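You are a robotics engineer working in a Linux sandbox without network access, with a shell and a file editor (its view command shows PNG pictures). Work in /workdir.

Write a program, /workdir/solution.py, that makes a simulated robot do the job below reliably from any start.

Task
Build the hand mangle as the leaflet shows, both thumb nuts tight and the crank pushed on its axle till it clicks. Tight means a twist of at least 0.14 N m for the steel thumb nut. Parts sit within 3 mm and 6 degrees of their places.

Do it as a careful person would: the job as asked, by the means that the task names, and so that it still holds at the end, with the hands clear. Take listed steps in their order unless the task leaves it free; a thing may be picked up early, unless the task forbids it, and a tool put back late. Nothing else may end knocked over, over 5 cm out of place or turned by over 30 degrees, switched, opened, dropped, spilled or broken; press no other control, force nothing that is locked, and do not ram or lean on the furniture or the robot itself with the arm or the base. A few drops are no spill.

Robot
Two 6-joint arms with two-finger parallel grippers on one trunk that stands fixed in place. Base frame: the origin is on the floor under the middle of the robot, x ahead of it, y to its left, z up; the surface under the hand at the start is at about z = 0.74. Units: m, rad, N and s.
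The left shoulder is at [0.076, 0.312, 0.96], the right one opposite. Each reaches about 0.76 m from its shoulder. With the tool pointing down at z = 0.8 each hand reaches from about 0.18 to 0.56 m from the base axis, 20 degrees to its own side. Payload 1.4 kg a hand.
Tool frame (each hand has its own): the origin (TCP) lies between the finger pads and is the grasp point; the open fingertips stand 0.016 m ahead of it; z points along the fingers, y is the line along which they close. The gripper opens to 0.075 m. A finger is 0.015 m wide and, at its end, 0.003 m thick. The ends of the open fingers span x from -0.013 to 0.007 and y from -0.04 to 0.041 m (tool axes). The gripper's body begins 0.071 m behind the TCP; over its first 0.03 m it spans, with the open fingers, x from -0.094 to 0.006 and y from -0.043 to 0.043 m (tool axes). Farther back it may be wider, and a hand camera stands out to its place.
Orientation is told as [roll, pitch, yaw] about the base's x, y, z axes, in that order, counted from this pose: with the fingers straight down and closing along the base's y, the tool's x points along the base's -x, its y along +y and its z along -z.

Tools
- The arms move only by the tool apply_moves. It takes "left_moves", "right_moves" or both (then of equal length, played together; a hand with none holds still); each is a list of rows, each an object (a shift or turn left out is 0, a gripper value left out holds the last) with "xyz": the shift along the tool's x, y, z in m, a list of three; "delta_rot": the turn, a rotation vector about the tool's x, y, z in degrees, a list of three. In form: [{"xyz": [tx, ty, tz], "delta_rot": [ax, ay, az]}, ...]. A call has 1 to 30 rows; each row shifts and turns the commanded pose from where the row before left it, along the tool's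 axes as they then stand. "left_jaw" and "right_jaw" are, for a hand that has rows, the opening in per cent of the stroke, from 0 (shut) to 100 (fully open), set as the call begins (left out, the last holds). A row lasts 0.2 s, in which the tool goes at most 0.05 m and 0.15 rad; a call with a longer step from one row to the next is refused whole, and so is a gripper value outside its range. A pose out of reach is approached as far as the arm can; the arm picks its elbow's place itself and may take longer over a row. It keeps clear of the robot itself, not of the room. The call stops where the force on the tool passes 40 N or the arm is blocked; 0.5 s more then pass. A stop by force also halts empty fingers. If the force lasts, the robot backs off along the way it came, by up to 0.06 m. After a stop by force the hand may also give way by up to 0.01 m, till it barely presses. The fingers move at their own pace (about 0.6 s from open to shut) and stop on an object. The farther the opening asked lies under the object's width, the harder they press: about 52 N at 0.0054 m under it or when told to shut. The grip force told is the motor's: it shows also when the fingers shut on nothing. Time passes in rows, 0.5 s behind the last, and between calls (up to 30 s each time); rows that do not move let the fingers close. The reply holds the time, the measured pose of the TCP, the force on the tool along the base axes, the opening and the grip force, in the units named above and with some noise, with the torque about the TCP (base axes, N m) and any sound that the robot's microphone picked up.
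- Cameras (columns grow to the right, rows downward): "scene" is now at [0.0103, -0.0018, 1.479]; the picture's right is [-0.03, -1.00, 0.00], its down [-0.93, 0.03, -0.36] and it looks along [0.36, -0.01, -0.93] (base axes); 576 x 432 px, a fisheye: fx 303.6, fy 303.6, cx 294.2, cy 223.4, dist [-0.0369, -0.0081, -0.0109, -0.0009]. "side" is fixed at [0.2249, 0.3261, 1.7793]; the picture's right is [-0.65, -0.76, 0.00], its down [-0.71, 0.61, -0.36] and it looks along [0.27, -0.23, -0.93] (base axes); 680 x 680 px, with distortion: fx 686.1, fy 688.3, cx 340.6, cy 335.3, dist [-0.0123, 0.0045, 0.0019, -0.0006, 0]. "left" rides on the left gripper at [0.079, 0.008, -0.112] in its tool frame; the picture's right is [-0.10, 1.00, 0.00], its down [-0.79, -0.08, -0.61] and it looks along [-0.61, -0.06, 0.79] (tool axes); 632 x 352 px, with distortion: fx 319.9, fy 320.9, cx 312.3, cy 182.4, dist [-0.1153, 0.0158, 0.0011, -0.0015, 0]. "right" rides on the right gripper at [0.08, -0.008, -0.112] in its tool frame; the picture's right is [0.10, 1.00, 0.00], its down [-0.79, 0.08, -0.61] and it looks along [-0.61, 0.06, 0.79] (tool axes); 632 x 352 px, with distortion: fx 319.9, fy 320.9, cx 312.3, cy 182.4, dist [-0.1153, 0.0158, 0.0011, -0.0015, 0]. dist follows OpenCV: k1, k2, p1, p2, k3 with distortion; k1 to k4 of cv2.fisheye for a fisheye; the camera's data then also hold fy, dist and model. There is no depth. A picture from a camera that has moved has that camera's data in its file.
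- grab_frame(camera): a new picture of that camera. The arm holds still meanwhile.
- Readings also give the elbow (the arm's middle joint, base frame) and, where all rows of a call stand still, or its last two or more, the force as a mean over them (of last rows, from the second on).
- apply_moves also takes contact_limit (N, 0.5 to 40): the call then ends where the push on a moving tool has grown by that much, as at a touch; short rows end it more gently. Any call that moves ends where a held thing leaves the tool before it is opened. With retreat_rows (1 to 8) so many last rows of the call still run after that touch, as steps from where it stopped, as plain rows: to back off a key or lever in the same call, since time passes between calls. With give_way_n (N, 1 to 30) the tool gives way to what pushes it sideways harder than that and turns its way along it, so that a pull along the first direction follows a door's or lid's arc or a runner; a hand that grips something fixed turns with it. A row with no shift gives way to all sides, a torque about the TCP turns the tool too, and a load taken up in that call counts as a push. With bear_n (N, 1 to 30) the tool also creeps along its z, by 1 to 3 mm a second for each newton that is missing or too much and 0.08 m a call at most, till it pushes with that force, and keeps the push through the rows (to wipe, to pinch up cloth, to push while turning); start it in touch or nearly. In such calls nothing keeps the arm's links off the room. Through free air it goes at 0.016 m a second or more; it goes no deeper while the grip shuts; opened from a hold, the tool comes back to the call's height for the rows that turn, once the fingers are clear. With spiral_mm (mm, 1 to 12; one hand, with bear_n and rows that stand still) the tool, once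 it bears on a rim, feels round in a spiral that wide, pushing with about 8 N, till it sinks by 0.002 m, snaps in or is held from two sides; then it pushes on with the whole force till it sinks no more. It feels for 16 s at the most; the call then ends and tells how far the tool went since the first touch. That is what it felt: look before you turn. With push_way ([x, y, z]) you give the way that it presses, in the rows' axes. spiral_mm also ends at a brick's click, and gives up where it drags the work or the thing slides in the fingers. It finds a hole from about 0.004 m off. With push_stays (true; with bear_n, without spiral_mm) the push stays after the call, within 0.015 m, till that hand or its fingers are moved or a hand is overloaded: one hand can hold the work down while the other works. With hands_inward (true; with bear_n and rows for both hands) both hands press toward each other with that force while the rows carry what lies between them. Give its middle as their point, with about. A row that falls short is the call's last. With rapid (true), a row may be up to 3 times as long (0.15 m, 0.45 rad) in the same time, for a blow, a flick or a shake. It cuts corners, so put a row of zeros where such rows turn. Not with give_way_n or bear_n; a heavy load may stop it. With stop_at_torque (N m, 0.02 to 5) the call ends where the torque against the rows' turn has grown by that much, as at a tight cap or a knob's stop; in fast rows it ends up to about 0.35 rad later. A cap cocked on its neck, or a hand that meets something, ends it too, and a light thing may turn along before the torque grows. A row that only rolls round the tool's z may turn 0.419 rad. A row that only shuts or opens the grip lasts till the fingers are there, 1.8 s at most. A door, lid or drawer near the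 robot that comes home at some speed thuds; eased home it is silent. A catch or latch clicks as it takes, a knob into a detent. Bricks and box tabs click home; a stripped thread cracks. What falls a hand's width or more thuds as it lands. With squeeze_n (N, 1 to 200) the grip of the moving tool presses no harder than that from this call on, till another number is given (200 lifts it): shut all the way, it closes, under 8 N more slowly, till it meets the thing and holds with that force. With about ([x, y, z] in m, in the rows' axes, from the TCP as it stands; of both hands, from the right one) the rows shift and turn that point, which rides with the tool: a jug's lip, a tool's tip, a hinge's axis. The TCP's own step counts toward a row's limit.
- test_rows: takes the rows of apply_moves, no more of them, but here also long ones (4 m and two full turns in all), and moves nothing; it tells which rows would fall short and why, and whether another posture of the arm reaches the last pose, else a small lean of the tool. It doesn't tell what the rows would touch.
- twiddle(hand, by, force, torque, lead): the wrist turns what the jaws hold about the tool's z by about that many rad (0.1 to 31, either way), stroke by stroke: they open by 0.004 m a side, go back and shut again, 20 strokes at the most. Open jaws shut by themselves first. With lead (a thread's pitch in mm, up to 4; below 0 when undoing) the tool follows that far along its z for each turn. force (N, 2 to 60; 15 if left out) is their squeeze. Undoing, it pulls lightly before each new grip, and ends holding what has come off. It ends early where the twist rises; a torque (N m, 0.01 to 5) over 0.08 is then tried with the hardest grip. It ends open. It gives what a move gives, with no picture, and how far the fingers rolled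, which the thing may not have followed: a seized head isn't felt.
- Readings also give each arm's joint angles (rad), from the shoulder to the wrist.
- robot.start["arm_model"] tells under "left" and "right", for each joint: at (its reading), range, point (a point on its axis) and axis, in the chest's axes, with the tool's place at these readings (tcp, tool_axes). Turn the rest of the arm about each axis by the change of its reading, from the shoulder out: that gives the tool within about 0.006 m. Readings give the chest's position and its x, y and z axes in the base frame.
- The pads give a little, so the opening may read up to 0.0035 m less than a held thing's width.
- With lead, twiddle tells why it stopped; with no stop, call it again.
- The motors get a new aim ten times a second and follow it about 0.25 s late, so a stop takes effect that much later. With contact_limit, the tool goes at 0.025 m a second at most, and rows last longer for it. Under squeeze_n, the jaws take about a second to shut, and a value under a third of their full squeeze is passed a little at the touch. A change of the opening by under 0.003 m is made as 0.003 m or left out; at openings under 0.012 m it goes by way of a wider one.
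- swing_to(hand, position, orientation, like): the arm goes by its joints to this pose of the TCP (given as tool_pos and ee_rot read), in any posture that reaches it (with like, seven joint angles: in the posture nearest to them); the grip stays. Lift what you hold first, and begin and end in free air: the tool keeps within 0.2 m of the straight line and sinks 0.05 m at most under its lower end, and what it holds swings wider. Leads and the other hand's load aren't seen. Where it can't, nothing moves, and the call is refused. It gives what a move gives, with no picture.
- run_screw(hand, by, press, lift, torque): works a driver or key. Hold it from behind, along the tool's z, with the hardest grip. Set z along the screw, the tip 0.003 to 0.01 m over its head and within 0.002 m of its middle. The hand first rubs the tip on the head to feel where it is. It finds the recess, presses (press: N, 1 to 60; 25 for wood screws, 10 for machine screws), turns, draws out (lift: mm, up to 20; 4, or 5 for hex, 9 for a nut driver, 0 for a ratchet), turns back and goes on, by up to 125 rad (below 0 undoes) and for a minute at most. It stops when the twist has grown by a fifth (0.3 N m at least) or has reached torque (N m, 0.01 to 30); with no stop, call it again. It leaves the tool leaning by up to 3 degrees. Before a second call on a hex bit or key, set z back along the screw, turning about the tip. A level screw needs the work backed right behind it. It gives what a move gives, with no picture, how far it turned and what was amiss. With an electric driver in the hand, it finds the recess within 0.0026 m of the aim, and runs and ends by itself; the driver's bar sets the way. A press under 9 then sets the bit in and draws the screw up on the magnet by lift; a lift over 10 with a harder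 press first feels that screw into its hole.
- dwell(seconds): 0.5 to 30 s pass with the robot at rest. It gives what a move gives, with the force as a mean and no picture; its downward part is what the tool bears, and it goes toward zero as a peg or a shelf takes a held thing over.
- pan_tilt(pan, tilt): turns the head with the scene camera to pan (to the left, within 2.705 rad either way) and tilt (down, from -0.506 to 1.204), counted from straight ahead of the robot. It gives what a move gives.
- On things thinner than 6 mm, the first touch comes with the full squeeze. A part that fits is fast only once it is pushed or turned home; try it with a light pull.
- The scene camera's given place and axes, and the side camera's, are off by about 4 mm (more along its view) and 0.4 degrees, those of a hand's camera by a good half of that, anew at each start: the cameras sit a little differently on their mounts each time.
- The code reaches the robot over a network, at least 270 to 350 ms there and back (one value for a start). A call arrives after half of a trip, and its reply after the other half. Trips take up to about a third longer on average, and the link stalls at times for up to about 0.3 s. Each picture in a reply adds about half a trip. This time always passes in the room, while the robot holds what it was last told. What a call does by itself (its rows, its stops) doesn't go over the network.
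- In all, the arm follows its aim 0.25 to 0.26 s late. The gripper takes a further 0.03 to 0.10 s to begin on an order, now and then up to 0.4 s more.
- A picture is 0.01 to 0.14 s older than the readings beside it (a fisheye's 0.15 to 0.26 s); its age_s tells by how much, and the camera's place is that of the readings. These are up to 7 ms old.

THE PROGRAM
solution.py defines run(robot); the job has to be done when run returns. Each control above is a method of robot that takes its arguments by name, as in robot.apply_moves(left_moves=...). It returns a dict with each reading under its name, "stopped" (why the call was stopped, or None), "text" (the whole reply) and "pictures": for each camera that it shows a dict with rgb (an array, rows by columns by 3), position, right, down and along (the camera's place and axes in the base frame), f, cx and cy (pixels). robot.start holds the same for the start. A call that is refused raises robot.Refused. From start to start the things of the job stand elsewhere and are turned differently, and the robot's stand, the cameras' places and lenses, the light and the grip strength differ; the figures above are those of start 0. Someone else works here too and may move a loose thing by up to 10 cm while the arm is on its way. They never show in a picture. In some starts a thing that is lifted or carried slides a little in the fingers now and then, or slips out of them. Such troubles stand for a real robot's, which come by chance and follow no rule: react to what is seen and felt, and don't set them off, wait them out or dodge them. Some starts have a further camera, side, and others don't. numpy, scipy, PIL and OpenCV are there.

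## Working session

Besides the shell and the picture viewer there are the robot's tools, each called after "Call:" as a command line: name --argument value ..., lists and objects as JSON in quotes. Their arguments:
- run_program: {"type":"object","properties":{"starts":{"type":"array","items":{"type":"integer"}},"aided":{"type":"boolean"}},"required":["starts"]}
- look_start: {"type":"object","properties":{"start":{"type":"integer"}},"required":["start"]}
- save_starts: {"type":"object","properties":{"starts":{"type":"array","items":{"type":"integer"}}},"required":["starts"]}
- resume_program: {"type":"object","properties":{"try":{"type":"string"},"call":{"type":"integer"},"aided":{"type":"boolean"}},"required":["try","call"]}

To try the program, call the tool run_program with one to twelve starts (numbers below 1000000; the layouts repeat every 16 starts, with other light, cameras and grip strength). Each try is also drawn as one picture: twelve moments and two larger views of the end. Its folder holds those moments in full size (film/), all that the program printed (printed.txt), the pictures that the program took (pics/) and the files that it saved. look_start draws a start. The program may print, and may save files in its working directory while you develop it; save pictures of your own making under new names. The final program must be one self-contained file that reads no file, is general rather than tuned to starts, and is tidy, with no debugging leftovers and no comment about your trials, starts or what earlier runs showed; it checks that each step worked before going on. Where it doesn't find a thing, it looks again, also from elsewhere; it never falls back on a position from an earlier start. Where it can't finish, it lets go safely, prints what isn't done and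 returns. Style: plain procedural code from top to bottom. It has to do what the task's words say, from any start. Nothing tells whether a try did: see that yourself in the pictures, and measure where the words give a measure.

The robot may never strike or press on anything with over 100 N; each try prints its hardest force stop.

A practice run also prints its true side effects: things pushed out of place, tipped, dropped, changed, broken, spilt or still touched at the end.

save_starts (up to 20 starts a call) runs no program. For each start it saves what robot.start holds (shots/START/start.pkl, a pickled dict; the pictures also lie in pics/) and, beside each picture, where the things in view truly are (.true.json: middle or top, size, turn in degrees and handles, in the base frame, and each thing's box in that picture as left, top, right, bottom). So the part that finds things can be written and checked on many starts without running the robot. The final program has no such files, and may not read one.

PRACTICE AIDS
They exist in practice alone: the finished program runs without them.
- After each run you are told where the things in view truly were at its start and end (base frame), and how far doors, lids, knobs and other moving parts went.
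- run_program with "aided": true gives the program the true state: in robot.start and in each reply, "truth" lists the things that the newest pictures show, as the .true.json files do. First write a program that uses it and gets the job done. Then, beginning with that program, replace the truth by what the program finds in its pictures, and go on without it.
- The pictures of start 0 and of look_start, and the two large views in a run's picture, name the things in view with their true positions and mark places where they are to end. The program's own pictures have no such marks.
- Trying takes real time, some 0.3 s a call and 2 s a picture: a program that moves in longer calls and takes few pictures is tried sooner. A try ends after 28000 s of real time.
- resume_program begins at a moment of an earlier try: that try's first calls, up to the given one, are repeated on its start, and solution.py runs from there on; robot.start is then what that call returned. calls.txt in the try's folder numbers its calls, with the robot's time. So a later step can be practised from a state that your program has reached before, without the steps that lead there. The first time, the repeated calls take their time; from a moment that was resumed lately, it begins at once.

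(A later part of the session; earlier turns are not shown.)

```bash
cd /workdir; cat src/d_spotting.py; cat src/c_belief.py
```

```text
# ---------------------------------------------------------------- spotting things by colour and outline

# Red over green, blue over green and brightness, as logarithms against the board's brown: mean and spread.
COLOURS = dict(
    brown=((0, 0, -.1), (.07, .09, .4)), wood=((-.05, -.14, .5), (.09, .1, .3)), red=((.78, 0, 0), (.2, .16, .6)),
    brass=((.15, -.75, 0), (.16, .27, .6)), black=((-.19, .16, -.9), (.09, .09, .4)),
    steel=((-.24, .18, .4), (.09, .09, .6)), grey=((-.25, .2, .2), (.09, .09, .4)),
    cream=((-.23, .08, .85), (.08, .09, .25)),
    blue=((-.65, .6, 0), (.2, .2, .6)), green=((-.72, -.08, -.3), (.2, .15, .6)))
ON_FLAT = np.array([1, 1, .05, .05, .05, 1])
BEARINGS = unit(np.random.default_rng(0).normal(size=(6000, 3)))
BEARINGS = BEARINGS[peaks(np.zeros(len(BEARINGS)), BEARINGS, .17, 400)]
templates = {}


def evenly(weights, count):
    total = np.cumsum(weights)
    return np.searchsorted(total, (np.arange(count) + .5) / count * total[-1])


def template(kind):
    """For each bearing: points on the shape's visible edges, on its main colour and just around it, with directions."""
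    if kind not in templates:
        body, rng, rows = SHAPES[kind], np.random.default_rng(0), []
        colour, E = body['pieces'][0]['colour'], body['edges']
        faces = np.concatenate([c['faces'] for c in body['pieces'] if c['colour'] == colour])
        normals = np.cross(faces[:, 1] - faces[:, 0], faces[:, 2] - faces[:, 0])
        chosen = evenly(np.linalg.norm(normals, axis=1), 400)
        surface, normals = np.einsum('ni,nij->nj', rng.dirichlet([1, 1, 1], 400), faces[chosen]), unit(normals[chosen])
        normals *= np.sign(outside(body['pieces'], surface + 1e-4 * normals))[:, None]
        cloud = rng.choice(SKIN[kind], 300) + rng.normal(size=(300, 3)) * 4 * MM
        for eye in body['mid'] + .25 * BEARINGS:
            posed = [(body, shift(-eye))]
            i = facing_edges(body, eye)
            i = i[~hidden(E[i, :3] - eye, posed)]
            i = i[evenly(edge_weight(E[i], eye) * E[i, 14] * np.linalg.norm(np.cross(E[i, 3:6], unit(E[i, :3] - eye)), axis=1), 56)]
            j = evenly(~hidden(surface - eye, posed) * np.abs(normals @ unit(eye - body['mid'])) + 1e-9, 16)
            rows.append(np.vstack([E[i, :3], surface[j], cloud[evenly(~hidden(3 * (cloud - eye), posed), 16)],
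                                   E[i, 3:6], unit(E[i, 6:9] + E[i, 9:12]), normals[j]]))
        H = ConvexHull(body['V'])
        sides = np.diff(H.points[H.simplices], axis=1)
        area = np.linalg.norm(np.cross(sides[:, 0], sides[:, 1]), axis=1)
        templates[kind] = dict(points=np.array(rows, np.float32), colour=colour, feet=H.equations[evenly(area, 200), :3],
                               skin=skin(body['pieces'], max(3, body['radius'] / MM / 8)))
    return templates[kind]


def tint(pic, colour):
    """How likely each pixel is to have that colour rather than the board's or the table's."""
    if 'shades' not in pic:
        r, g, b = np.log(cv2.GaussianBlur(np.float32(pic['rgb']), (0, 0), .8) + 10).transpose(2, 0, 1)
        shades = np.dstack([r - g, b - g, (r + g + b) / 3])
        C = move(inv(camera(pic)), grid(np.arange(-240, 95, 10), np.arange(-375, 355, 10), [0]) * MM)
        C = C[in_picture(pic, C)]
        C = C[~hidden(C, bodies(pic).values())]
        if len(C) > 20:
            world['brown'] = np.median(sample(shades, project(pic, C)), axis=0)
        pic['shades'] = np.float16(shades - world['brown'])
    shades, likely = np.float32(pic['shades']), {}
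    for name in {colour, 'brown', 'wood'}:
        mean, sigma = np.float32(COLOURS[name])
        likely[name] = np.exp(np.square(shades - mean) @ (-.5 / sigma ** 2))
    return likely[colour] / (sum(likely.values()) + .02)


def ground_spots(pic):
    """Every other pixel, where its ray meets the work's level, how far off, and whether a part could lie there."""
    if 'spots' not in pic:
        rows, columns = pic['rgb'].shape[:2]
        uv, view = grid(np.arange(0, rows, 2), np.arange(0, columns, 2))[:, ::-1], camera(pic)
        C = np.c_[(uv - [pic['cx'], pic['cy']]) / pic['f'], np.ones(len(uv))]
        for _ in range(6):
            C[:, :2] += (uv - project(pic, C)) / pic['f']
        depth = (view[2, 3] - .01) / np.maximum(-C @ view[2, :3], 1e-3)
        spots = move(view, C * depth[:, None])
        on_board = ground_gaps(move(view, C * (depth * view[2, 3] / (view[2, 3] - .01))[:, None])) < .005
        possible = (on_board | (np.abs(move(inv(table()), spots)[:, :2] + [.025, 0]) < [.285, .56]).all(1)) & (depth < .5)
        possible &= ~hidden(C * depth[:, None], [(dict(pieces=[LEAFLET]), inv(view) @ table())])
        masks = [cv2.resize(np.uint8(mask.reshape(-1, columns // 2)), (columns, rows)) for mask in (possible, on_board)]
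        pic['spots'] = np.int16(uv), np.float32(spots), np.float32(depth), *masks
    return pic['spots']


def unclaimed(pic, colour, but, lying=True):
    """Two maps of a colour's tint where no known shape accounts for it; the second also leaves out the table's."""
    claimed = np.zeros(pic['rgb'].shape[:2], np.uint8)
    alike = dict(steel=('grey', 'cream', 'black'), grey=('steel', 'cream', 'black'), brass=('wood',)).get(colour, ()) + (colour,)
    for name, (body, M) in bodies(pic).items():
        for c in body['pieces'] if name != but and name not in lost() else ():
            C = move(M, np.vstack([c['V'], c['faces'].mean(1)]))
            if (c['colour'] in alike or name not in ('board', *KINDS)) and C[:, 2].min() > 0:
                cv2.fillConvexPoly(claimed, cv2.convexHull(project(pic, C).clip(-4000, 4000).astype(np.int32)), 1)
    possible, on_board = ground_spots(pic)[3:]
    tinted = tint(pic, colour) * (possible if lying else 1) * (127 - 102 * cv2.dilate(claimed, np.ones((5, 5))))
    return np.pad(np.uint8([tinted, tinted * (on_board if colour == 'wood' else 1)]), ((0, 0), (1, 1), (1, 1)))


def posed_template(pic, kind, M):
    """For poses M in the camera's frame: the template's points, its edges' directions and the points' weights."""
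    M = M.astype(np.float32)
    rows = template(kind)['points'][((inv(M)[:, :3, 3] - SHAPES[kind]['mid']) @ BEARINGS.T).argmax(1)]
    rows = rows @ M[:, :3, :3].transpose(0, 2, 1)
    C, upward = rows[:, :88] + M[:, None, :3, 3], rows[:, 144:] @ pic['up']
    if template(kind)['colour'] in GLOSSY:  # a face shows what the ray of sight meets after its reflection
        rays = unit(C[:, 56:72])
        upward[:, 56:] = rays @ pic['up'] - 2 * (rays * rows[:, 200:]).sum(2) * upward[:, 56:]
    return C, rows[:, 88:144], lit(upward)


def likeness(pic, kind, M, colours, width):
    """For poses M in the camera's frame: how well edges are found, and the colour within and around the shape."""
    C, along, weights = posed_template(pic, kind, M)
    normal = (along * C[:, :56, 2:] - C[:, :56] * along[..., 2:])[..., 1::-1] * np.float32([1, -1])
    uv = project(pic, C)
    return (support(widened(pic, width), direction_bins(normal), uv[:, :56], weights[:, :56] if template(kind)['colour'] in GLOSSY else None),
            support(colours, 0, uv[:, 56:72], weights[:, 56:]), support(colours, 1, uv[:, 72:]))


def ground_gaps(P):
    """The height of points over table, board or base."""
    x, y = P[..., 0] / MM, P[..., 1] / MM
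    on_board = (x > BOARD_X[0]) & (x < BOARD_X[1]) & (y > BOARD_Y[0]) & (y < BOARD_Y[1])
    return P[..., 2] - np.where((x > -75) & (x < 44) & (np.abs(y) < 129), BASE_TOP, np.where(on_board, 0, TABLE_Z)) * MM


def borne(point):
    """Whether the board or the free part of the table is under a point."""
    on_table = move(inv(table()), point)
    return ground_gaps(point * [1, 1, 0]) < .005 or on_table[0] > TABLE_X * MM and outside(ROOM['pieces'], on_table) > 0


def settled(kind, T, eye, points):
    """The poses T moved along the line of sight until they rest on the ground."""
    sight = move(T, SHAPES[kind]['mid']) - eye
    for _ in range(2):
        T = shift(sight * (ground_gaps(move(T, points)).min(1) / np.maximum(-sight[:, 2], .02)).clip(-.5, .5)[:, None]) @ T
    return T


def wobble(kind, T):
    """How far a pose is from resting on points all round its middle (m)."""
    P = move(T, template(kind)['skin'])
    gaps, aside = ground_gaps(P), (P - P.mean(0)) @ turns(EZ, 12)[:, :3, 0].T
    return (np.abs(gaps)[:, None] + .5 * np.maximum(-aside, 0)).min(0).max()


def usual_foot(kind):
    return EX if kind == 'crank' else -EZ


def usualness(kind, T, flat):
    return flat * np.where(T[..., 2, :3] @ usual_foot(kind) < -.99, .12, .05)


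def scattered(pic, kind, colours, count, rng):
    """Resting poses drawn where the picture has the shape's colour, and which of them lie flat."""
    body = SHAPES[kind]
    uv, spots, depth = ground_spots(pic)[:3]
    blobs = np.stack([cv2.blur((.4 * colours[0] + .6 * colours[1]) / 127, (size, size)) for size in (9, 15, 25, 41)])
    weight = blobs[np.digitize(min(body['radius'], .02) * pic['f'] / depth, (12, 20, 32)), uv[:, 1] + 1, uv[:, 0] + 1]
    if weight.max() < .25:
        return None, None
    spots = spots[evenly((weight * (weight > .2)) ** 3 * np.minimum(depth, .5) ** 2, count)]
    flat = rng.random(count) < (.35 if body['radius'] < .03 else .9)
    feet = np.where(flat[:, None], rng.choice(template(kind)['feet'], count), unit(rng.normal(size=(count, 3))))
    feet[flat & (rng.random(count) < .5)] = usual_foot(kind)
    axis = unit(np.cross(feet, -EZ) + 1e-9 * EX)
    R = turn(EZ, rng.uniform(0, 2 * np.pi, count)) @ spin(axis * np.arccos(-feet[:, 2:].clip(-1, 1)))
    anchor = body['mid'] + (rng.choice(SKIN[kind], count) - body['mid']) * (1 if body['radius'] > .03 else .4)
    return shift(spots) @ R @ shift(-anchor), flat


def scene_of(pic, name, lying=True):
    """A picture made ready for the search for one thing."""
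    return dict(pic=pic, kind=KINDS[name], view=camera_on(pic, carrier_of(pic, name), world['X']),
                colours=unclaimed(pic, template(KINDS[name])['colour'], name, lying),
                others={key: item for key, item in bodies(pic).items() if key not in (name, *lost())})


def bred(scene, T, freedom, rng, resting):
    """Breeds poses, each free along the axes it is given in, toward those that look like the picture."""
    pic, kind, view = scene['pic'], scene['kind'], scene['view']
    body, points = SHAPES[kind], template(kind)['skin']
    points = points[ConvexHull(points).vertices][:60] if resting else None
    for width in (11, 9, 7, 5, 5, 3):
        T = settled(kind, T, view[:3, 3], points) if resting else T
        edges, within, around = np.hstack([likeness(pic, kind, batch, scene['colours'], width)
                                           for batch in np.array_split(inv(view) @ T, len(T) // 500 + 1)])
        score = edges + .4 * within - .3 * around + .4 * usualness(kind, T, freedom[:, 3] == 0)
        mids, size = move(T, body['mid']), body['radius']
        best = peaks(score, np.c_[mids / size, T[:, :3, 2], np.abs(T[:, :3, 0]), freedom[:, 3]], width / 40, 24)
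        if width > 3:
            best = np.repeat(best, 50)
            step = width / 3 * np.linalg.norm(mids[best] - view[:3, 3], axis=1)[:, None] / pic['f']
            x = rng.normal(size=(len(best), 6)) * step * np.r_[1, 1, 1, np.ones(3) * 1.5 / size] * freedom[best]
            x[::50] = 0
            T, freedom = shift(mids[best]) @ twist(x) @ shift(-mids[best]) @ T[best], freedom[best]
    return T[best[:8]], freedom[best[:8]]


def fit_one(scenes, T, sigma):
    """Fits one thing to pictures from the guess T. Returns pose, match and amount."""
    body, guess = SHAPES[scenes[0]['kind']], T
    prior = np.linalg.inv(own_doubt(scenes[0]['kind'], T, sigma))
    for k, reach in enumerate((4, 3, 2, 1.5)):
        poses = [inv(scene['view']) @ T for scene in scenes]
        if k % 2 == 0:
            seen = [visible_edges(scene['pic'], {**scene['others'], 'it': (body, M)}, ['it']) for scene, M in zip(scenes, poses)]
        if not any(seen):
            return T, 0, 0
        terms = [edge_terms(scene['pic'], body, M, edges['it'], reach) for scene, M, edges in zip(scenes, poses, seen) if edges]
        terms, x, off = [np.concatenate(column) for column in zip(*terms)], np.zeros(6), untwist(inv(guess) @ T)
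        for _ in range(3):
            H, b, match = edge_evidence(terms, x, reach)
            x = np.linalg.solve(H + prior, b - prior @ off)
        T = T @ twist(x)
    return T, match, terms[3].sum()


def judged(scenes, T, sigma):
    """Fits a thing from the guess T. Returns the pose, a rating (about 1 if it is there) and that rating's weight."""
    T, match, amount = fit_one(scenes, T, sigma)
    tints, shown = [], []
    for scene in scenes:
        pic, colours = scene['pic'], scene['colours']
        C, along, weights = (part[0] for part in posed_template(pic, scene['kind'], (inv(scene['view']) @ T)[None]))
        uv, clear = project(pic, C), in_picture(pic, C) & ~hidden(C * .97, scene['others'].values())
        tints.append(.4 * support(colours, 0, uv[56:72], weights[56:] * clear[56:72] + 1e-3) -
                     .3 * support(colours, 1, uv[72:], clear[72:] + 1e-3))
        shown.append(clear[:56].mean() + 1e-3)
    return T, match + np.average(tints, weights=shown), max(shown) ** 2 * min(np.sqrt(amount / 60), 1.5)


def par(kind, T, sigma):
    """The rating above which a picture speaks for a thing lying at T: lower for a likely pose, and for a mirror."""
    return .7 - usualness(kind, T, sigma[3] < sigma[5]) + np.clip(30 * (wobble(kind, T) - .0015), 0, .1) - .05 * (kind == 'nut')


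def spot(scene):
    """The likeliest resting places of a thing in a picture: (word, pose, spread)."""
    kind, rng = scene['kind'], np.random.default_rng(0)
    T, flat = scattered(scene['pic'], kind, scene['colours'], 14000, rng)
    if T is None:
        return []
    found = []
    for T, freedom in zip(*bred(scene, T, np.where(flat[:, None], [1, 1, 0, 0, 0, 1], 1.), rng, True)):
        sigma = spread(2, 2 / SHAPES[kind]['radius']) * (1 if freedom[3] else ON_FLAT)
        T, rating, weight = judged([scene], T, sigma)
        T = settled(kind, T[None], scene['view'][:3, 3], template(kind)['skin'])[0]
        found.append(((rating - par(kind, T, sigma)) * weight, T, sigma))
    return found


def discover(name, pictures):
    """Takes a thing to lie where the pictures speak for it most, if anywhere. Returns the weight of their word."""
    kind, options = KINDS[name], []
    things.pop(name, None)
    scenes = [scene_of(pic, name) for pic in pictures]
    for pic, scene in zip(pictures, scenes):
        if name not in pic:
            pic[name] = spot(scene)
            shrink(pic)
        options += [option for option in pic[name] if option[0] > -.05]
    others = [(shape_of(other), own_pose(other)) for other, thing in things.items() if not thing['hand']]
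    options = [option for option in options if clearance(option[1], balls(SKIN[kind], 0), others, .001) > -.004 and
               borne(move(option[1], SHAPES[kind]['mid']))]
    if not options:
        return 0
    places = np.array([np.r_[move(T, SHAPES[kind]['mid']) * 50, T[:3, 2], np.abs(T[:3, 0])] for word, T, sigma in options])
    votes = []
    for i in peaks(np.array([option[0] for option in options]), places, .12, 10):
        word, T, sigma = options[i]
        lenient = np.maximum(sigma, spread(1, 20))
        T = fit_one(scenes, fit_one(scenes, T, lenient)[0], lenient)[0]
        fits, needed = [judged([scene], T, lenient / 2) for scene in scenes], par(kind, T, sigma)
        misses = sum(missed == kind and np.linalg.norm(place - move(T, SHAPES[kind]['mid'])) < .02 for missed, place in world['misses'])
        votes.append((sum((rating - needed) * weight for fit, rating, weight in fits) - .3 * misses, T, sigma))
    vote, T, sigma = max(votes, key=lambda option: option[0])
    if vote > .05:
        put(name, T, sigma)
    return vote


def retrace(pictures, name, sigma, least_weight=.15, least_rating=.55):
    """Searches round a thing's believed pose for a better one, if enough of it is in view.
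    Returns its rating and that rating's weight."""
    thing, T, rng = things[name], own_pose(name), np.random.default_rng(0)
    scenes = [scene_of(pic, name, False) for pic in pictures]
    rating, weight = judged(scenes, T, spread(.3, 3))[1:]
    if weight < least_weight:
        return rating, weight
    trials = about(move(T, shape_of(name)['mid']), twist(rng.normal(size=(5000, 6)) * sigma)) @ T
    freedom = np.tile(sigma / np.repeat([sigma[:3].max(), sigma[3:].max()], 3), (len(trials), 1))
    fits = [judged(scenes, guess, sigma / 3) for scene in scenes for guess in bred(scene, trials, freedom, rng, False)[0][:4]]
    fit = max(fits, key=lambda fit: fit[1] - (fit[2] < .6 * weight))
    if fit[1] > max(rating + .08, least_rating) and fit[2] > .6 * weight:
        T, rating, weight = fit
        put(name, T, sigma / 5, thing['hand'], thing['seat'])
    return rating, weight


def confirm(pictures, name, sigma):
    """How well pictures show a thing, and on how many edges; if not well, after a search round its pose."""
    before = things[name]
    if any(match < .6 and amount > 5 for match, amount in (pic['matches'].get(name, (0, 0)) for pic in pictures)):
        retrace(pictures, name, sigma)
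    if things[name] is not before:
        for pic in pictures:
            digest(pic)
    return agreement({k: pic['matches'].get(name, (0, 0)) for k, pic in enumerate(pictures)}, range(len(pictures)), 0)


def choose(pictures, name, alternatives):
    """Takes a thing to be turned by that one of the alternatives which the pictures show best."""
    scenes, thing = [scene_of(pic, name, False) for pic in pictures], things[name]
    fits = [judged(scenes, T, spread(1.5, 40)) for T in own_pose(name) @ alternatives]
    put(name, max(fits, key=lambda fit: (fit[1] - .4) * fit[2])[0], spread(1, 20), thing['hand'], thing['seat'])


def doubt(name):
    """Gives up where a thing was thought to be, so that it is sought anew."""
    world['misses'].append((KINDS[name], middle(name)))
    del things[name]
    album.clear()


def loose():
    return [name for name, thing in things.items() if not thing['hand'] and thing['seat'] is None and name != 'base']


def shrink(pic):
    """Drops a picture's maps that are quickly made again."""
    for key in [key for key in pic if key[0] == 'wide']:
        del pic[key]


def look(robot, hand):
    """Takes a picture with a hand and learns from it. A loose thing that is not where it was is sought, or forgotten."""
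    pic = digest(take_picture(robot, hand))
    if pic['sound']:
        album[:] = album[-13:] + [pic]
        for name in loose():
            match, amount = pic['matches'].get(name, (1, 0))
            if match < .45 and amount > 12:
                rating, weight = retrace([pic], name, spread(4, 4 / shape_of(name)['radius']) * ON_FLAT, .35, .72)
                if rating < .65 and weight > .5:
                    album[:], T = [pic], own_pose(name)
                    if discover(name, album) < .2:
                        put(name, T, spread(2, 2 / shape_of(name)['radius']) * ON_FLAT)
                        if rating < .45:
                            del things[name]
    shrink(pic)
    return pic


# ---------------------------------------------------------------- what is known: one Kalman filter
# Its state holds where the robot stands, how each arm and camera differs from its readings, and where each
# thing lies. A thing's pose is given on the board or, while it is held, in the tool.

KINDS = dict(base='base', pan='pan', frame_1='frame', frame_2='frame', lower_bearing_1='lower_bearing',
             lower_bearing_2='lower_bearing', lower_roller='lower_roller', upper_roller='upper_roller',
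             upper_bearing_1='upper_bearing', upper_bearing_2='upper_bearing', buffer_1='buffer', buffer_2='buffer',
             bar='bar', nut_1='nut', nut_2='nut', apron='apron', crank='crank')
AXIS = dict(nut=EZ, buffer=EZ, lower_roller=EY, upper_roller=EY)
SKIN = {kind: skin(SHAPES[kind]['pieces'], max(5, SHAPES[kind]['radius'] / MM / 10)) for kind in set(KINDS.values())}
ARM_TERMS = dict(zero=([0] * 6, [15, 25, 25, 45, 45, 45]), flex=([0, -12, -5, -35, -80, 0], [1, 15, 15, 30, 60, 40]),
                 play=([-2, -1, 0, 0, -1, -.5], [1.5] * 6), mount=([0] * 6, [9, 5, 5, 6, 12, 2]),
                 eye=([0] * 6, [3, 3, 3, 4, 4, 4]), drift=([0] * 6, [.8, .8, .8, 2.5, 2.5, 2.5]))
SLOT = {key: np.arange(6) + 6 * i for i, key in
        enumerate(['stand', 'head', *itertools.product(SIDE, ARM_TERMS), *KINDS])}
USUAL_LAG = np.array([[5, 18, 17, 11, 13, 11], [-4, -19, -11, -11, -13, -12]]) * 1e-3  # turning back, and on
STIFFNESS = np.array([80, 80, 80, 13, 10, 10])
WEIGHT_AT = np.array([-40, 0, -100]) * MM
world = {}
things = {}
arms = {}
album = []


def begin(start):
    """Sets up the filter from the first readings."""
    n = 6 * len(SLOT)
    world.update(X=np.zeros(n), P=np.eye(n) * 1e-6, stand=at(-550, 0, -751), home=None, last={}, misses=[], clicks=0,
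                 intent=None, failed=[], staged=[], tight=set())
    things.clear()
    album.clear()
    for hand in SIDE:
        tool = read_tool(start, hand)
        q = inverse(hand, tool)[0]
        arms[hand] = dict(q=q, aim=q, seen_at=q, opening=start[hand + '_opening'], lag=USUAL_LAG.copy(),
                          sighted=False, adrift=False, busy=False, lens=start['pictures'][hand],
                          eye=inv(tool) @ read_camera(start['pictures'][hand]))
        for term, (mean, spread) in ARM_TERMS.items():
            forget((hand, term), np.array(spread) * 1e-3)
            world['X'][SLOT[hand, term]] = np.array(mean) * 1e-3


def read_tool(reply, hand):
    return pose(Rotation.from_euler('xyz', reply[hand + '_ee_rot']).as_matrix(), reply[hand + '_tool_pos']) @ DOWN


def read_camera(picture):
    u, _, v = np.linalg.svd(np.array([picture['right'], picture['down'], picture['along']], float).T)
    return pose(u @ v, picture['position'])


def spread(mm, mrad):
    return np.r_[np.ones(3) * mm, np.ones(3) * mrad] * 1e-3


def forget(key, sigma):
    i = SLOT[key]
    world['X'][i] = world['P'][i] = world['P'][:, i] = 0
    world['P'][i, i] = np.square(sigma)


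def loosen(key, sigma):
    world['P'][SLOT[key], SLOT[key]] += np.square(sigma)


def own_doubt(kind, T, sigma):
    """The covariance of a shape's twist, from the spread of its middle along the axes that T is given in."""
    A = adjoint(pose(T[:3, :3].T, SHAPES[kind]['mid']))
    return A @ np.diag(np.square(sigma)) @ A.T


def unsettle(name, sigma):
    """Allows for a thing having moved, along the axes of the board or of the hand that holds it."""
    world['P'][np.ix_(SLOT[name], SLOT[name])] += own_doubt(KINDS[name], own_pose(name), sigma)


def put(name, T, sigma, hand=None, seat=None):
    """Takes a thing to be at T; sigma is along the axes of the board, or of the hand that holds it.
    A thing that is built in also has its seat."""
    things[name] = dict(T=T, hand=hand, seat=seat)
    if not hand:
        world['last'][name] = T
    forget(name, sigma)
    world['P'][np.ix_(SLOT[name], SLOT[name])] = own_doubt(KINDS[name], T, sigma)


def stand(X=None):
    """The robot's base frame on the board."""
    return twist((world['X'] if X is None else X)[..., SLOT['stand']]) @ world['stand']


def table():
    """The place where the board was found, seen from where it is now."""
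    return at() if world['home'] is None else stand() @ inv(world['home'])


def arm_frame(hand, X):
    shoulder = at(60, 300 * SIDE[hand], 960)
    return stand(X) @ shoulder @ twist(X[..., SLOT[hand, 'mount']]) @ inv(shoulder)


def joint_error(hand, q, lag, X):
    lever = jacobian(hand, q, WEIGHT_AT)[..., 2, :]
    return X[..., SLOT[hand, 'zero']] + X[..., SLOT[hand, 'flex']] * lever + X[..., SLOT[hand, 'play']] * np.tanh(lag / .003)


def tool(hand, q=None, X=None):
    """Where the tool truly is when the joints read q."""
    X, arm = world['X'] if X is None else X, arms[hand]
    q = arm['q'] if q is None else q
    true = q + joint_error(hand, q, arm['aim'] - arm['q'], X)
    return arm_frame(hand, X) @ forward(hand, true) @ twist(X[..., SLOT[hand, 'drift']])


def joints(hand, T, exact=True):
    """The joint readings that bring the tool to T, and the room left to the joints' limits."""
    X, arm = world['X'], arms[hand]
    true, room = inverse(hand, inv(arm_frame(hand, X)) @ T @ inv(twist(X[SLOT[hand, 'drift']])))
    q = true - joint_error(hand, arm['q'], arm['aim'] - arm['q'], X)
    if exact:
        q = true - joint_error(hand, q, arm['aim'] - arm['q'], X)
    return q, np.minimum(np.minimum(q - Q_LOW, Q_HIGH - q).min(-1), room + .05)


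def own_pose(name, X=None):
    return things[name]['T'] @ twist((world['X'] if X is None else X)[SLOT[name]])


def where(name):
    hand = things[name]['hand']
    return tool(hand) @ own_pose(name) if hand else own_pose(name)


def held(hand):
    return next((name for name, thing in things.items() if thing['hand'] == hand), None)


def lost():
    """Where the things were last that are missing now; they may still be there."""
    return {name: T for name, T in world['last'].items() if name not in things}


def built_in():
    return [name for name, thing in things.items() if thing['seat'] is not None]


def jolt(mm):
    """Allows for a shift of the base in its jig, with all that is built on it."""
    A = np.zeros((len(world['X']), 6))
    for name in {'base', *built_in()} & things.keys():
        A[SLOT[name]] = adjoint(inv(own_pose(name))) * np.array([1, 1, 0, 0, 0, 7]) * mm * MM
    world['P'] += A @ A.T


def shape_of(name):
    return SHAPES[KINDS[name]]


def bulk_of(name):
    """The shape that others have to keep clear of. The apron tips over easily as long as it stands free."""
    return APRON_ZONE if name == 'apron' and name not in built_in() else shape_of(name)


def middle(name):
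    return move(where(name), shape_of(name)['mid'])
```

```bash
cd /workdir; cat src/e_moving.py
```

```text
# ---------------------------------------------------------------- keeping clear

def balls(points, radius):
    points = np.reshape(points, (-1, 3))
    return np.c_[points, np.full(len(points), radius * MM)]


BODY_BALLS = np.vstack([
    balls(grid(np.linspace(-84, -3, 6), np.linspace(-35, 35, 6), [-77]) * MM, 12),
    balls(grid([-72, -44, -16], [-22, 0, 22], [-98]) * MM, 24), balls(grid([-44], [0], [-125]) * MM, 38),
    balls(grid([-44], [0], [-165, -220]) * MM, 54), balls(grid(np.arange(0, 70, 16), [0], [-122]) * MM, 17),
    balls(grid([82], [0], [-120]) * MM, 25)])
FINGER_BALLS = {s: np.vstack([balls(skin(FINGERS[s]['pieces'][:1], 4.5), 0), balls(skin(FINGERS[s]['pieces'][1:], 11), 1)])
                for s in BOTH}


def finger_balls(opening):
    return np.vstack([FINGER_BALLS[s] + [0, s * opening / 2, 0, 0] for s in BOTH])


def hand_balls(opening):
    return np.vstack([BODY_BALLS, finger_balls(opening)])


def laden_balls(hand):
    name, B = held(hand), hand_balls(arms[hand]['opening'])
    return np.vstack([B, balls(move(own_pose(name), SKIN[KINDS[name]]), 0)]) if name else B


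def finger_bodies(opening, T=at()):
    return [(FINGERS[s], T @ shift(EY * s * opening / 2)) for s in BOTH]


def arm_bodies(hand, q=None):
    """An arm's shapes, posed on the board."""
    T, elbow = tool(hand, q), chain(hand, arms[hand]['q'] if q is None else q)[0]
    return [(PALM, T), (WRIST, T), (FOREARM, stand() @ elbow), *finger_bodies(arms[hand]['opening'], T)]


def arm_zone(hand, q=None):
    """The room that the other arm has to leave to this one."""
    return [(HAND_ZONE, tool(hand, q)), arm_bodies(hand, q)[2]]


def obstacles(hand):
    """All that a hand has to keep clear of, but the other arm."""
    posed = dict(room=(ROOM, table()), trunk=(TRUNK, stand()), board=(SHAPES['board'], at()))
    posed.update({name: (bulk_of(name), where(name)) for name, thing in things.items() if thing['hand'] != hand})
    if len(things) < len(KINDS):
        posed.update({name: (bulk_of(name), T) for name, T in lost().items()}, unknown=(UNKNOWN, at()))
    return list(posed.values())


def clearance(T, B, posed, far=.03):
    """For each pose T: the gap between the balls B, carried by it, and the posed shapes (at most far)."""
    if np.size(T) / 16 * len(B) > 3e5:
        halves = np.array_split(np.reshape(T, (-1, 4, 4)), 2)
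        return np.concatenate([clearance(half, B, posed, far) for half in halves]).reshape(np.shape(T)[:-2])
    P = np.ascontiguousarray(move(np.reshape(T, (-1, 4, 4)), B[:, :3]).reshape(-1, 3).T, np.float32)
    radius = np.tile(B[:, 3], len(P.T) // len(B)).astype(np.float32)
    gap = np.full(len(radius), far)

    def near(i, V):
        low, high = V.min(0) - far, V.max(0) + far
        for k in (2, 1, 0):
            i = i[np.abs(P[k, i] - (low[k] + high[k]) / 2) < (high[k] - low[k]) / 2 + radius[i]]
        return i

    everywhere = np.arange(len(radius))
    for body, M in posed:
        some = near(everywhere, move(M, body['V']))
        for c in body['pieces'] if len(some) else ():
            i = near(some, move(M, c['V']))
            gap[i] = np.minimum(gap[i], outside([c], move(inv(M), P[:, i].T)) - radius[i])
    return gap.reshape(np.shape(T)[:-2] + (len(B),)).min(-1)


def luck(hand, T):
    """For tool poses: 1, but less near those at which something has gone wrong before."""
    factor = np.ones(T.shape[:-2])
    for F in [F for failed, F in world['failed'] if failed == hand]:
        apart = np.linalg.norm((T - F)[..., :3, 3], axis=-1) / .05 + np.linalg.norm((T - F)[..., :3, :3], axis=(-2, -1)) / .6
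        factor *= 1 - .8 * np.exp(-apart ** 2)
    return factor


def shun():
    """Remembers that something went wrong at the tool pose that was last aimed for."""
    world['failed'] += [world['intent']] if world['intent'] else []
    world['intent'] = None


# ---------------------------------------------------------------- moving the arms
# The joints are soft and have friction, so each trails its command by a lag that depends on the way it last moved.

WIND_UP = np.array([8, 20, 20, 14, 10, 10]) * 1e-3
WEIGHTS = dict(frame=1.7, lower_roller=3.3, upper_roller=3.4, bar=1.)


class Stopped(Exception):
    """A move ended early."""


TROUBLES = Stopped, LookupError, ValueError  # the latter two: a thing was lost from sight, or no way was found


def note(reply):
    for hand, arm in arms.items():
        arm.update(q=inverse(hand, read_tool(reply, hand))[0], opening=reply[hand + '_opening'])
    world['clicks'] += any(sound in str(reply.get('heard')) for sound in ('click', 'snap'))
    return reply


def strides(hand, path):
    T = forward(hand, path)
    return untwist(inv(T[:-1]) @ T[1:])


def lengths(steps, shift_per_row, turn_per_row):
    return np.maximum(np.linalg.norm(steps[:, :3], axis=1) / shift_per_row, np.linalg.norm(steps[:, 3:], axis=1) / turn_per_row)


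def between(path, s):
    return np.array([np.interp(s, np.arange(len(path)), column) for column in np.transpose(path)]).T


def rows_along(hand, path):
    """Rows that take the command along a path. The robot rounds each row, and the next one makes up for that."""
    T, rows = forward(hand, arms[hand]['aim']), []
    for goal in forward(hand, path):
        x = untwist(inv(T) @ goal)
        xyz, degrees = x[:3].round(4), (x[3:] / DEG).round(2)
        rows.append(dict(xyz=xyz.tolist(), delta_rot=degrees.tolist()))
        T = T @ twist(np.r_[xyz, degrees * DEG])
    arms[hand]['aim'] = inverse(hand, T)[0]
    return rows


def play(robot, aims, strict=True, **options):
    """Commands joint angles, a row at a time; aims holds a path for each hand that moves.
    Unless strict, the move may end where the robot holds the arm back from itself."""
    paths = {hand: np.vstack([arms[hand]['aim'], np.clip(path, Q_LOW + .005, Q_HIGH - .005)]) for hand, path in aims.items()}
    cuts = np.max([lengths(strides(hand, path), .045, .14) for hand, path in paths.items()], axis=0).astype(int) + 1
    s = np.cumsum(np.repeat(1 / cuts, cuts))
    for first in range(0, len(s), 30):
        rows = {hand + '_moves': rows_along(hand, between(path, s[first:first + 30])) for hand, path in paths.items()}
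        reply = note(robot.apply_moves(**rows, **options))
        if reply['stopped'] or 'out of reach' in reply['text']:
            for hand in aims:
                lose_aim(hand)
            if reply['stopped'] or strict:
                raise Stopped(reply['stopped'] or 'held back')
            break
    return reply


def play_together(robot, paths):
    count = max(len(path) for path in paths.values())
    return play(robot, {hand: between(path, np.linspace(0, len(path) - 1, count)) for hand, path in paths.items()})


def relax(hand):
    """The command under which the arm stays where it is without pressing on anything."""
    return arms[hand]['q'] - arms[hand]['lag'].mean(0)


def burden(hand, q):
    """What to add to the command for the arm to bear the thing that it holds."""
    name = held(hand)
    if not name:
        return 0
    return jacobian(hand, q, move(own_pose(name), shape_of(name)['mid']))[..., 2, :] * WEIGHTS.get(KINDS[name], .4) / STIFFNESS


def lose_aim(hand):
    arms[hand].update(aim=relax(hand) + burden(hand, arms[hand]['q']), adrift=True)


def regain_aim(robot, hand):
    """After a call that moved the command by itself, sets it anew. The hand has to be in free air."""
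    arm = arms[hand]
    if arm['adrift']:
        T = forward(hand, arm['aim'])
        with contextlib.suppress(robot.Refused):
            note(robot.swing_to(hand=hand, position=T[:3, 3].tolist(), like=np.insert(arm['aim'], 2, 0).tolist(),
                                orientation=Rotation.from_matrix((T @ DOWN)[:3, :3]).as_euler('xyz').tolist()))
            arm['adrift'] = False


def paced(hand, corners, speed=.03):
    """Rows along straight lines in the joints, with a gentle start and end; speed is in m a row."""
    dense = between(corners, np.linspace(0, len(corners) - 1, 20 * len(corners) - 19))
    s = np.r_[0, np.cumsum(lengths(strides(hand, dense), speed, speed * 4.2) + 1e-9)]
    count = int(s[-1]) + 2
    pace = np.cumsum(np.minimum(np.minimum(np.arange(count), np.arange(count)[::-1]) + 1, 2))
    return between(dense, np.interp(pace / pace[-1] * s[-1], s, np.arange(len(dense))))


def ahead_of(hand, path):
    """The commands under which the readings follow the path; also each joint's last way and how far it went so."""
    arm = arms[hand]
    way = (arm['aim'] > relax(hand) + burden(hand, arm['q'])).astype(int)
    turned_at, extreme, aims = arm['q'].copy(), arm['q'].copy(), []
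    for q in path:
        onward = (q - extreme) * (2 * way - 1)
        turning = onward < -1e-3
        way = np.where(turning, 1 - way, way)
        turned_at, extreme = np.where(turning, extreme, turned_at), np.where(turning | (onward > 0), q, extreme)
        aims.append(q - arm['lag'][way, np.arange(6)])
    return np.array(aims) + burden(hand, path), way, np.abs(extreme - turned_at)


def glide(robot, hand, path, **options):
    """Leads the readings along a path through free air, and learns the joints' lag from that."""
    arm = arms[hand]
    if (np.minimum(path - Q_LOW, Q_HIGH - path) < -.04).any():
        raise Stopped('out of reach')
    aims, way, run = ahead_of(hand, path)
    play(robot, {hand: np.vstack([aims, aims[-1]])}, **options)
    if np.abs(arm['q'] - path[-1]).max() > .08:
        lose_aim(hand)
        raise Stopped('off course')
    j = np.flatnonzero(run > .7 * WIND_UP)
    usual = USUAL_LAG[way[j], j]
    arm['lag'][way[j], j] = np.clip((arm['q'] - arm['aim'] + burden(hand, arm['q']))[j], usual - .03, usual + .03)


def line(hand, start, end, step):
    """The joints' rows for a straight move of the tool."""
    x = untwist(inv(start) @ end)
    count = int(lengths(x[None], step, step * 6)[0]) + 1
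    return joints(hand, start @ twist(np.outer(np.arange(1, count + 1) / count, x)))[0]


def run_up(hand, T, way, run):
    """A path that ends with a straight run to T along the way, and in which every joint arrives with its known lag."""
    start = shift(-way * run) @ T
    first, second, last = joints(hand, np.array([shift(-way * .009) @ start, start, T]))[0]
    sense = np.where(last - second > -1e-3, 1, -1)
    wound = second - sense * np.maximum(sense * (second - first), WIND_UP - np.abs(last - second))
    return np.vstack([paced(hand, [arms[hand]['q'], wound], .012), between([wound, second], [.33, .67, 1]),
                      line(hand, start, T, max(.003, run / 6))])


def raised(q, angle):
    """The arm lifted at the shoulder and, if it is folded, at the elbow; the tool still points about the same way."""
    elbow = np.clip(q[2] - 1.7, 0, .8)
    return np.clip(q + angle * np.array([0, -1, -elbow, 1 + elbow, 0, 0]), Q_LOW + .05, Q_HIGH - .05)


def sampled(hand, corners, step):
    """Joint angles along straight lines in the joints, the tool going about step from one to the next."""
    dense = between(corners, np.linspace(0, len(corners) - 1, 20 * len(corners) - 19))
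    s = np.r_[0, np.cumsum(lengths(strides(hand, dense), step, step * 8) + 1e-9)]
    return between(dense, np.interp(np.linspace(0, s[-1], int(s[-1]) + 3), s, np.arange(len(dense))))


def way_costs(hand, ways, step):
    """What each way costs, by its length and by how near it comes to anything."""
    runs, B = [sampled(hand, way, step) for way in ways], laden_balls(hand)
    T = tool(hand, np.vstack(runs))
    gaps = clearance(T, np.vstack([B[:len(BODY_BALLS)], B[len(BODY_BALLS)::2]]), obstacles(hand) + arm_zone(OTHER[hand]))
    return np.array([step * (1 + 2 * (np.maximum(.028 - gap, 0) / .01) ** 2).sum() + max(min(gap[0], gap[-1], .012) - gap.min(), 0) / .004
                     for gap in np.split(gaps, np.cumsum([len(run) for run in runs])[:-1])])


def route(hand, goal):
    """Corners of the cheapest clear way in the joints from here to the goal."""
    q, lifts = arms[hand]['q'], np.array([0, .08, .17, .28, .42, .6])
    ways = np.array([[q, raised(q, a), raised(goal, b), goal] for a, b in grid(lifts, lifts) if abs(a - b) < .45])
    ways = ways[np.argsort(way_costs(hand, ways, .04))[:6]]
    return ways[way_costs(hand, ways, .008).argmin()]


def park_pose(hand):
    return inverse(hand, at(300, 520 * SIDE[hand], 1010) @ turn(EZ, .6 * SIDE[hand]) @ turn(EY, -.3) @ DOWN)[0]


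def park(robot, hand):
    if np.abs(arms[hand]['q'] - park_pose(hand)).max() > .2:
        regain_aim(robot, hand)
        glide(robot, hand, paced(hand, route(hand, park_pose(hand))))


def travel(robot, hand, goal):
    """Takes a hand to the joint angles goal. The other one makes way, unless it is at work."""
    if not arms[OTHER[hand]]['busy'] and not held(OTHER[hand]):
        park(robot, OTHER[hand])
    regain_aim(robot, hand)
    glide(robot, hand, paced(hand, route(hand, goal)))
    if np.abs(arms[hand]['lag'] - USUAL_LAG).max() > .014:  # the command may not be where it is thought to be
        arms[hand]['lag'] = USUAL_LAG.copy()
        lose_aim(hand)
    regain_aim(robot, hand)


def jaw(hand, opening):
    return {hand + '_jaw': float(np.clip(opening / .075, 0, 1) * 100)}


def set_jaws(robot, hand, opening, rows=2, **options):
    return play(robot, {hand: [arms[hand]['aim']] * rows}, **jaw(hand, opening), **options)


def straight(robot, hand, T, step=.012):
    """Moves the tool straight toward T, as far as the arm can."""
    aims = ahead_of(hand, line(hand, tool(hand), T, step))[0]
    play(robot, {hand: np.vstack([aims, aims[-1]])}, strict=False)


def miss(hand, T, point=(0, 0, 0)):
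    """How far a point of the tool is from where it would be at the tool pose T."""
    return move(tool(hand), point) - move(T, point)


def arrive(robot, hand, T):
    """Comes to T along the fingers, and does so again while the readings show the fingertips beside it."""
    for _ in range(3):
        glide(robot, hand, run_up(hand, T, T[:3, 2], .02))
        if np.linalg.norm(np.cross(miss(hand, T, .01 * EZ), T[:3, 2])) < .0015:
            break


def pressing(hand, q, force, point=(0, 0, 0)):
    """What to add to the command at the joint angles q for a point of the tool to press with a force (board's axes)."""
    return force @ stand()[:3, :3] @ jacobian(hand, q, point)[..., :3, :] / STIFFNESS


def pushing(hand, T, force, point=(0, 0, 0), step=.005):
    """The commands for a straight move to T at whose end a point of the tool presses with a force."""
    aims = ahead_of(hand, line(hand, tool(hand), T, step))[0]
    aims = aims[np.minimum(np.arange(max(len(aims), 4) + 1), len(aims) - 1)] + pressing(hand, arms[hand]['q'], force, point)
    return aims + np.outer([.75, .5, .25] + [0] * (len(aims) - 3), arms[hand]['aim'] - aims[0])


# ---------------------------------------------------------------- looking from somewhere

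def viewpoints(hand, target, distance, posed):
    """Places from which a hand's camera has a point in the part of its picture that the fingers leave free.
    Returns their tool poses and joint angles, how well each can be taken, and bearing, elevation, distance and pan."""
    toward = target - move(stand(), [.06, .3 * SIDE[hand], .96])
    looks = grid(np.arange(-80, 81, 20) * DEG, np.array([15, 28, 41, 55, 70]) * DEG, [.85, 1, 1.25], np.array([0, -22, 22]) * DEG)
    aside, elevation, far, pan = looks.T
    sight = turn(EZ, np.arctan2(toward[1], toward[0]) + aside) @ turn(EY, elevation) @ pose(np.array([[0, 0, 1], [1, 0, 0], [0, 1, 0]]))
    T = shift(target) @ sight @ shift(np.outer(-far * distance, EZ)) @ turn(EY, pan) @ turn(EX, -15 * DEG) @ inv(arms[hand]['eye'])
    q, room = joints(hand, T, False)
    near = np.argsort(-room)[:max((room > .05).sum(), 10)]
    gap = clearance(T[near], np.vstack([hand_balls(arms[hand]['opening']), finger_balls(0)]), posed)
    worth = (30 * np.minimum(room[near] - .15, 0) + 300 * (gap - .03) - 50 * ((room[near] < .05) | (gap < .012)) -
             10 * np.maximum(q[near, 0] - .8, 0) + 8 * (luck(hand, T[near]) - 1))
    return T[near], q[near], worth - .1 * np.abs(q[near] - arms[hand]['q']).sum(1), looks[near]


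def look_from(robot, hand, q):
    """Takes an empty hand to the joint angles q and shuts the fingers, which then hide least, once they have been sighted."""
    world['intent'] = hand, tool(hand, q)
    travel(robot, hand, q)
    opening = 0 if arms[hand]['sighted'] else .075
    if abs(arms[hand]['opening'] - opening) > .01:
        set_jaws(robot, hand, opening, 4)


def view(robot, target, distance=.25, hands=tuple(SIDE), askew=0):
    """Looks at a point from a good place; askew (rad) asks for a view more from one side."""
    best = []
    for hand in hands:
        T, q, worth, looks = viewpoints(hand, target, distance, obstacles(hand))
        aside, elevation, far, pan = looks.T
        rays = target + unit((T @ arms[hand]['eye'])[:, :3, 3] - target)[:, None] * np.arange(.05, .2, .01)[:, None]
        score = (worth + 80 * clearance(shift(rays), balls(np.zeros(3), 0), obstacles(hand), .012).min(1) -
                 (aside - askew) ** 2 - 3 * (elevation - 55 * DEG) ** 2 - 8 * (far - 1) ** 2 - 4 * pan ** 2 -
                 2 * np.linalg.norm(target - move(stand(), [.06, .3 * SIDE[hand], .75])))
        best.append((score.max(), hand, q[score.argmax()]))
    score, hand, q = max(best, key=lambda option: option[0])
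    look_from(robot, hand, q)
    return look(robot, hand)


def imagined(hand, T):
    """Stands in for the picture that a hand would take with its tool at T."""
    view = T @ arms[hand]['eye']
    return dict(arms[hand]['lens'], hand=hand, view=view, up=view[2, :3], other_arm=arm_bodies(OTHER[hand]),
                opening=arms[hand]['opening'] if held(hand) else 0)


def telling_points(name):
    """The points of a thing whose places matter: of a round one, those on its axis."""
    V, axis = shape_of(name)['V'], AXIS.get(KINDS[name])
    return V if axis is None else np.outer(V @ axis, axis)


def vantage(hand, name, target, known, posed):
    """Where a hand's camera adds most to what is known of a thing's twist: that view's score, and the joint angles."""
    T, q, worth, looks = viewpoints(hand, target, .22 + shape_of(name)['radius'] / 3, posed)
    V = telling_points(name)
    A = np.concatenate([np.broadcast_to(np.eye(3), (len(V), 3, 3)), np.cross(np.eye(3)[:, None], V).transpose(1, 2, 0)], 2)
    lever, prior = np.einsum('nij,nik->jk', A, A) / len(V), np.diag(spread(4, 100) ** -2.)
    chosen = peaks(worth - 3 * looks[:, 2], looks * [1, 1, 0, 1], .3, 40)
    doubts = [np.trace(np.linalg.solve(prior + (known + insight(imagined(hand, T[i]), name)) / 4, lever)) for i in chosen]
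    score = .3 * worth[chosen] - np.log(doubts)
    return score.max(), q[chosen[score.argmax()]]
```

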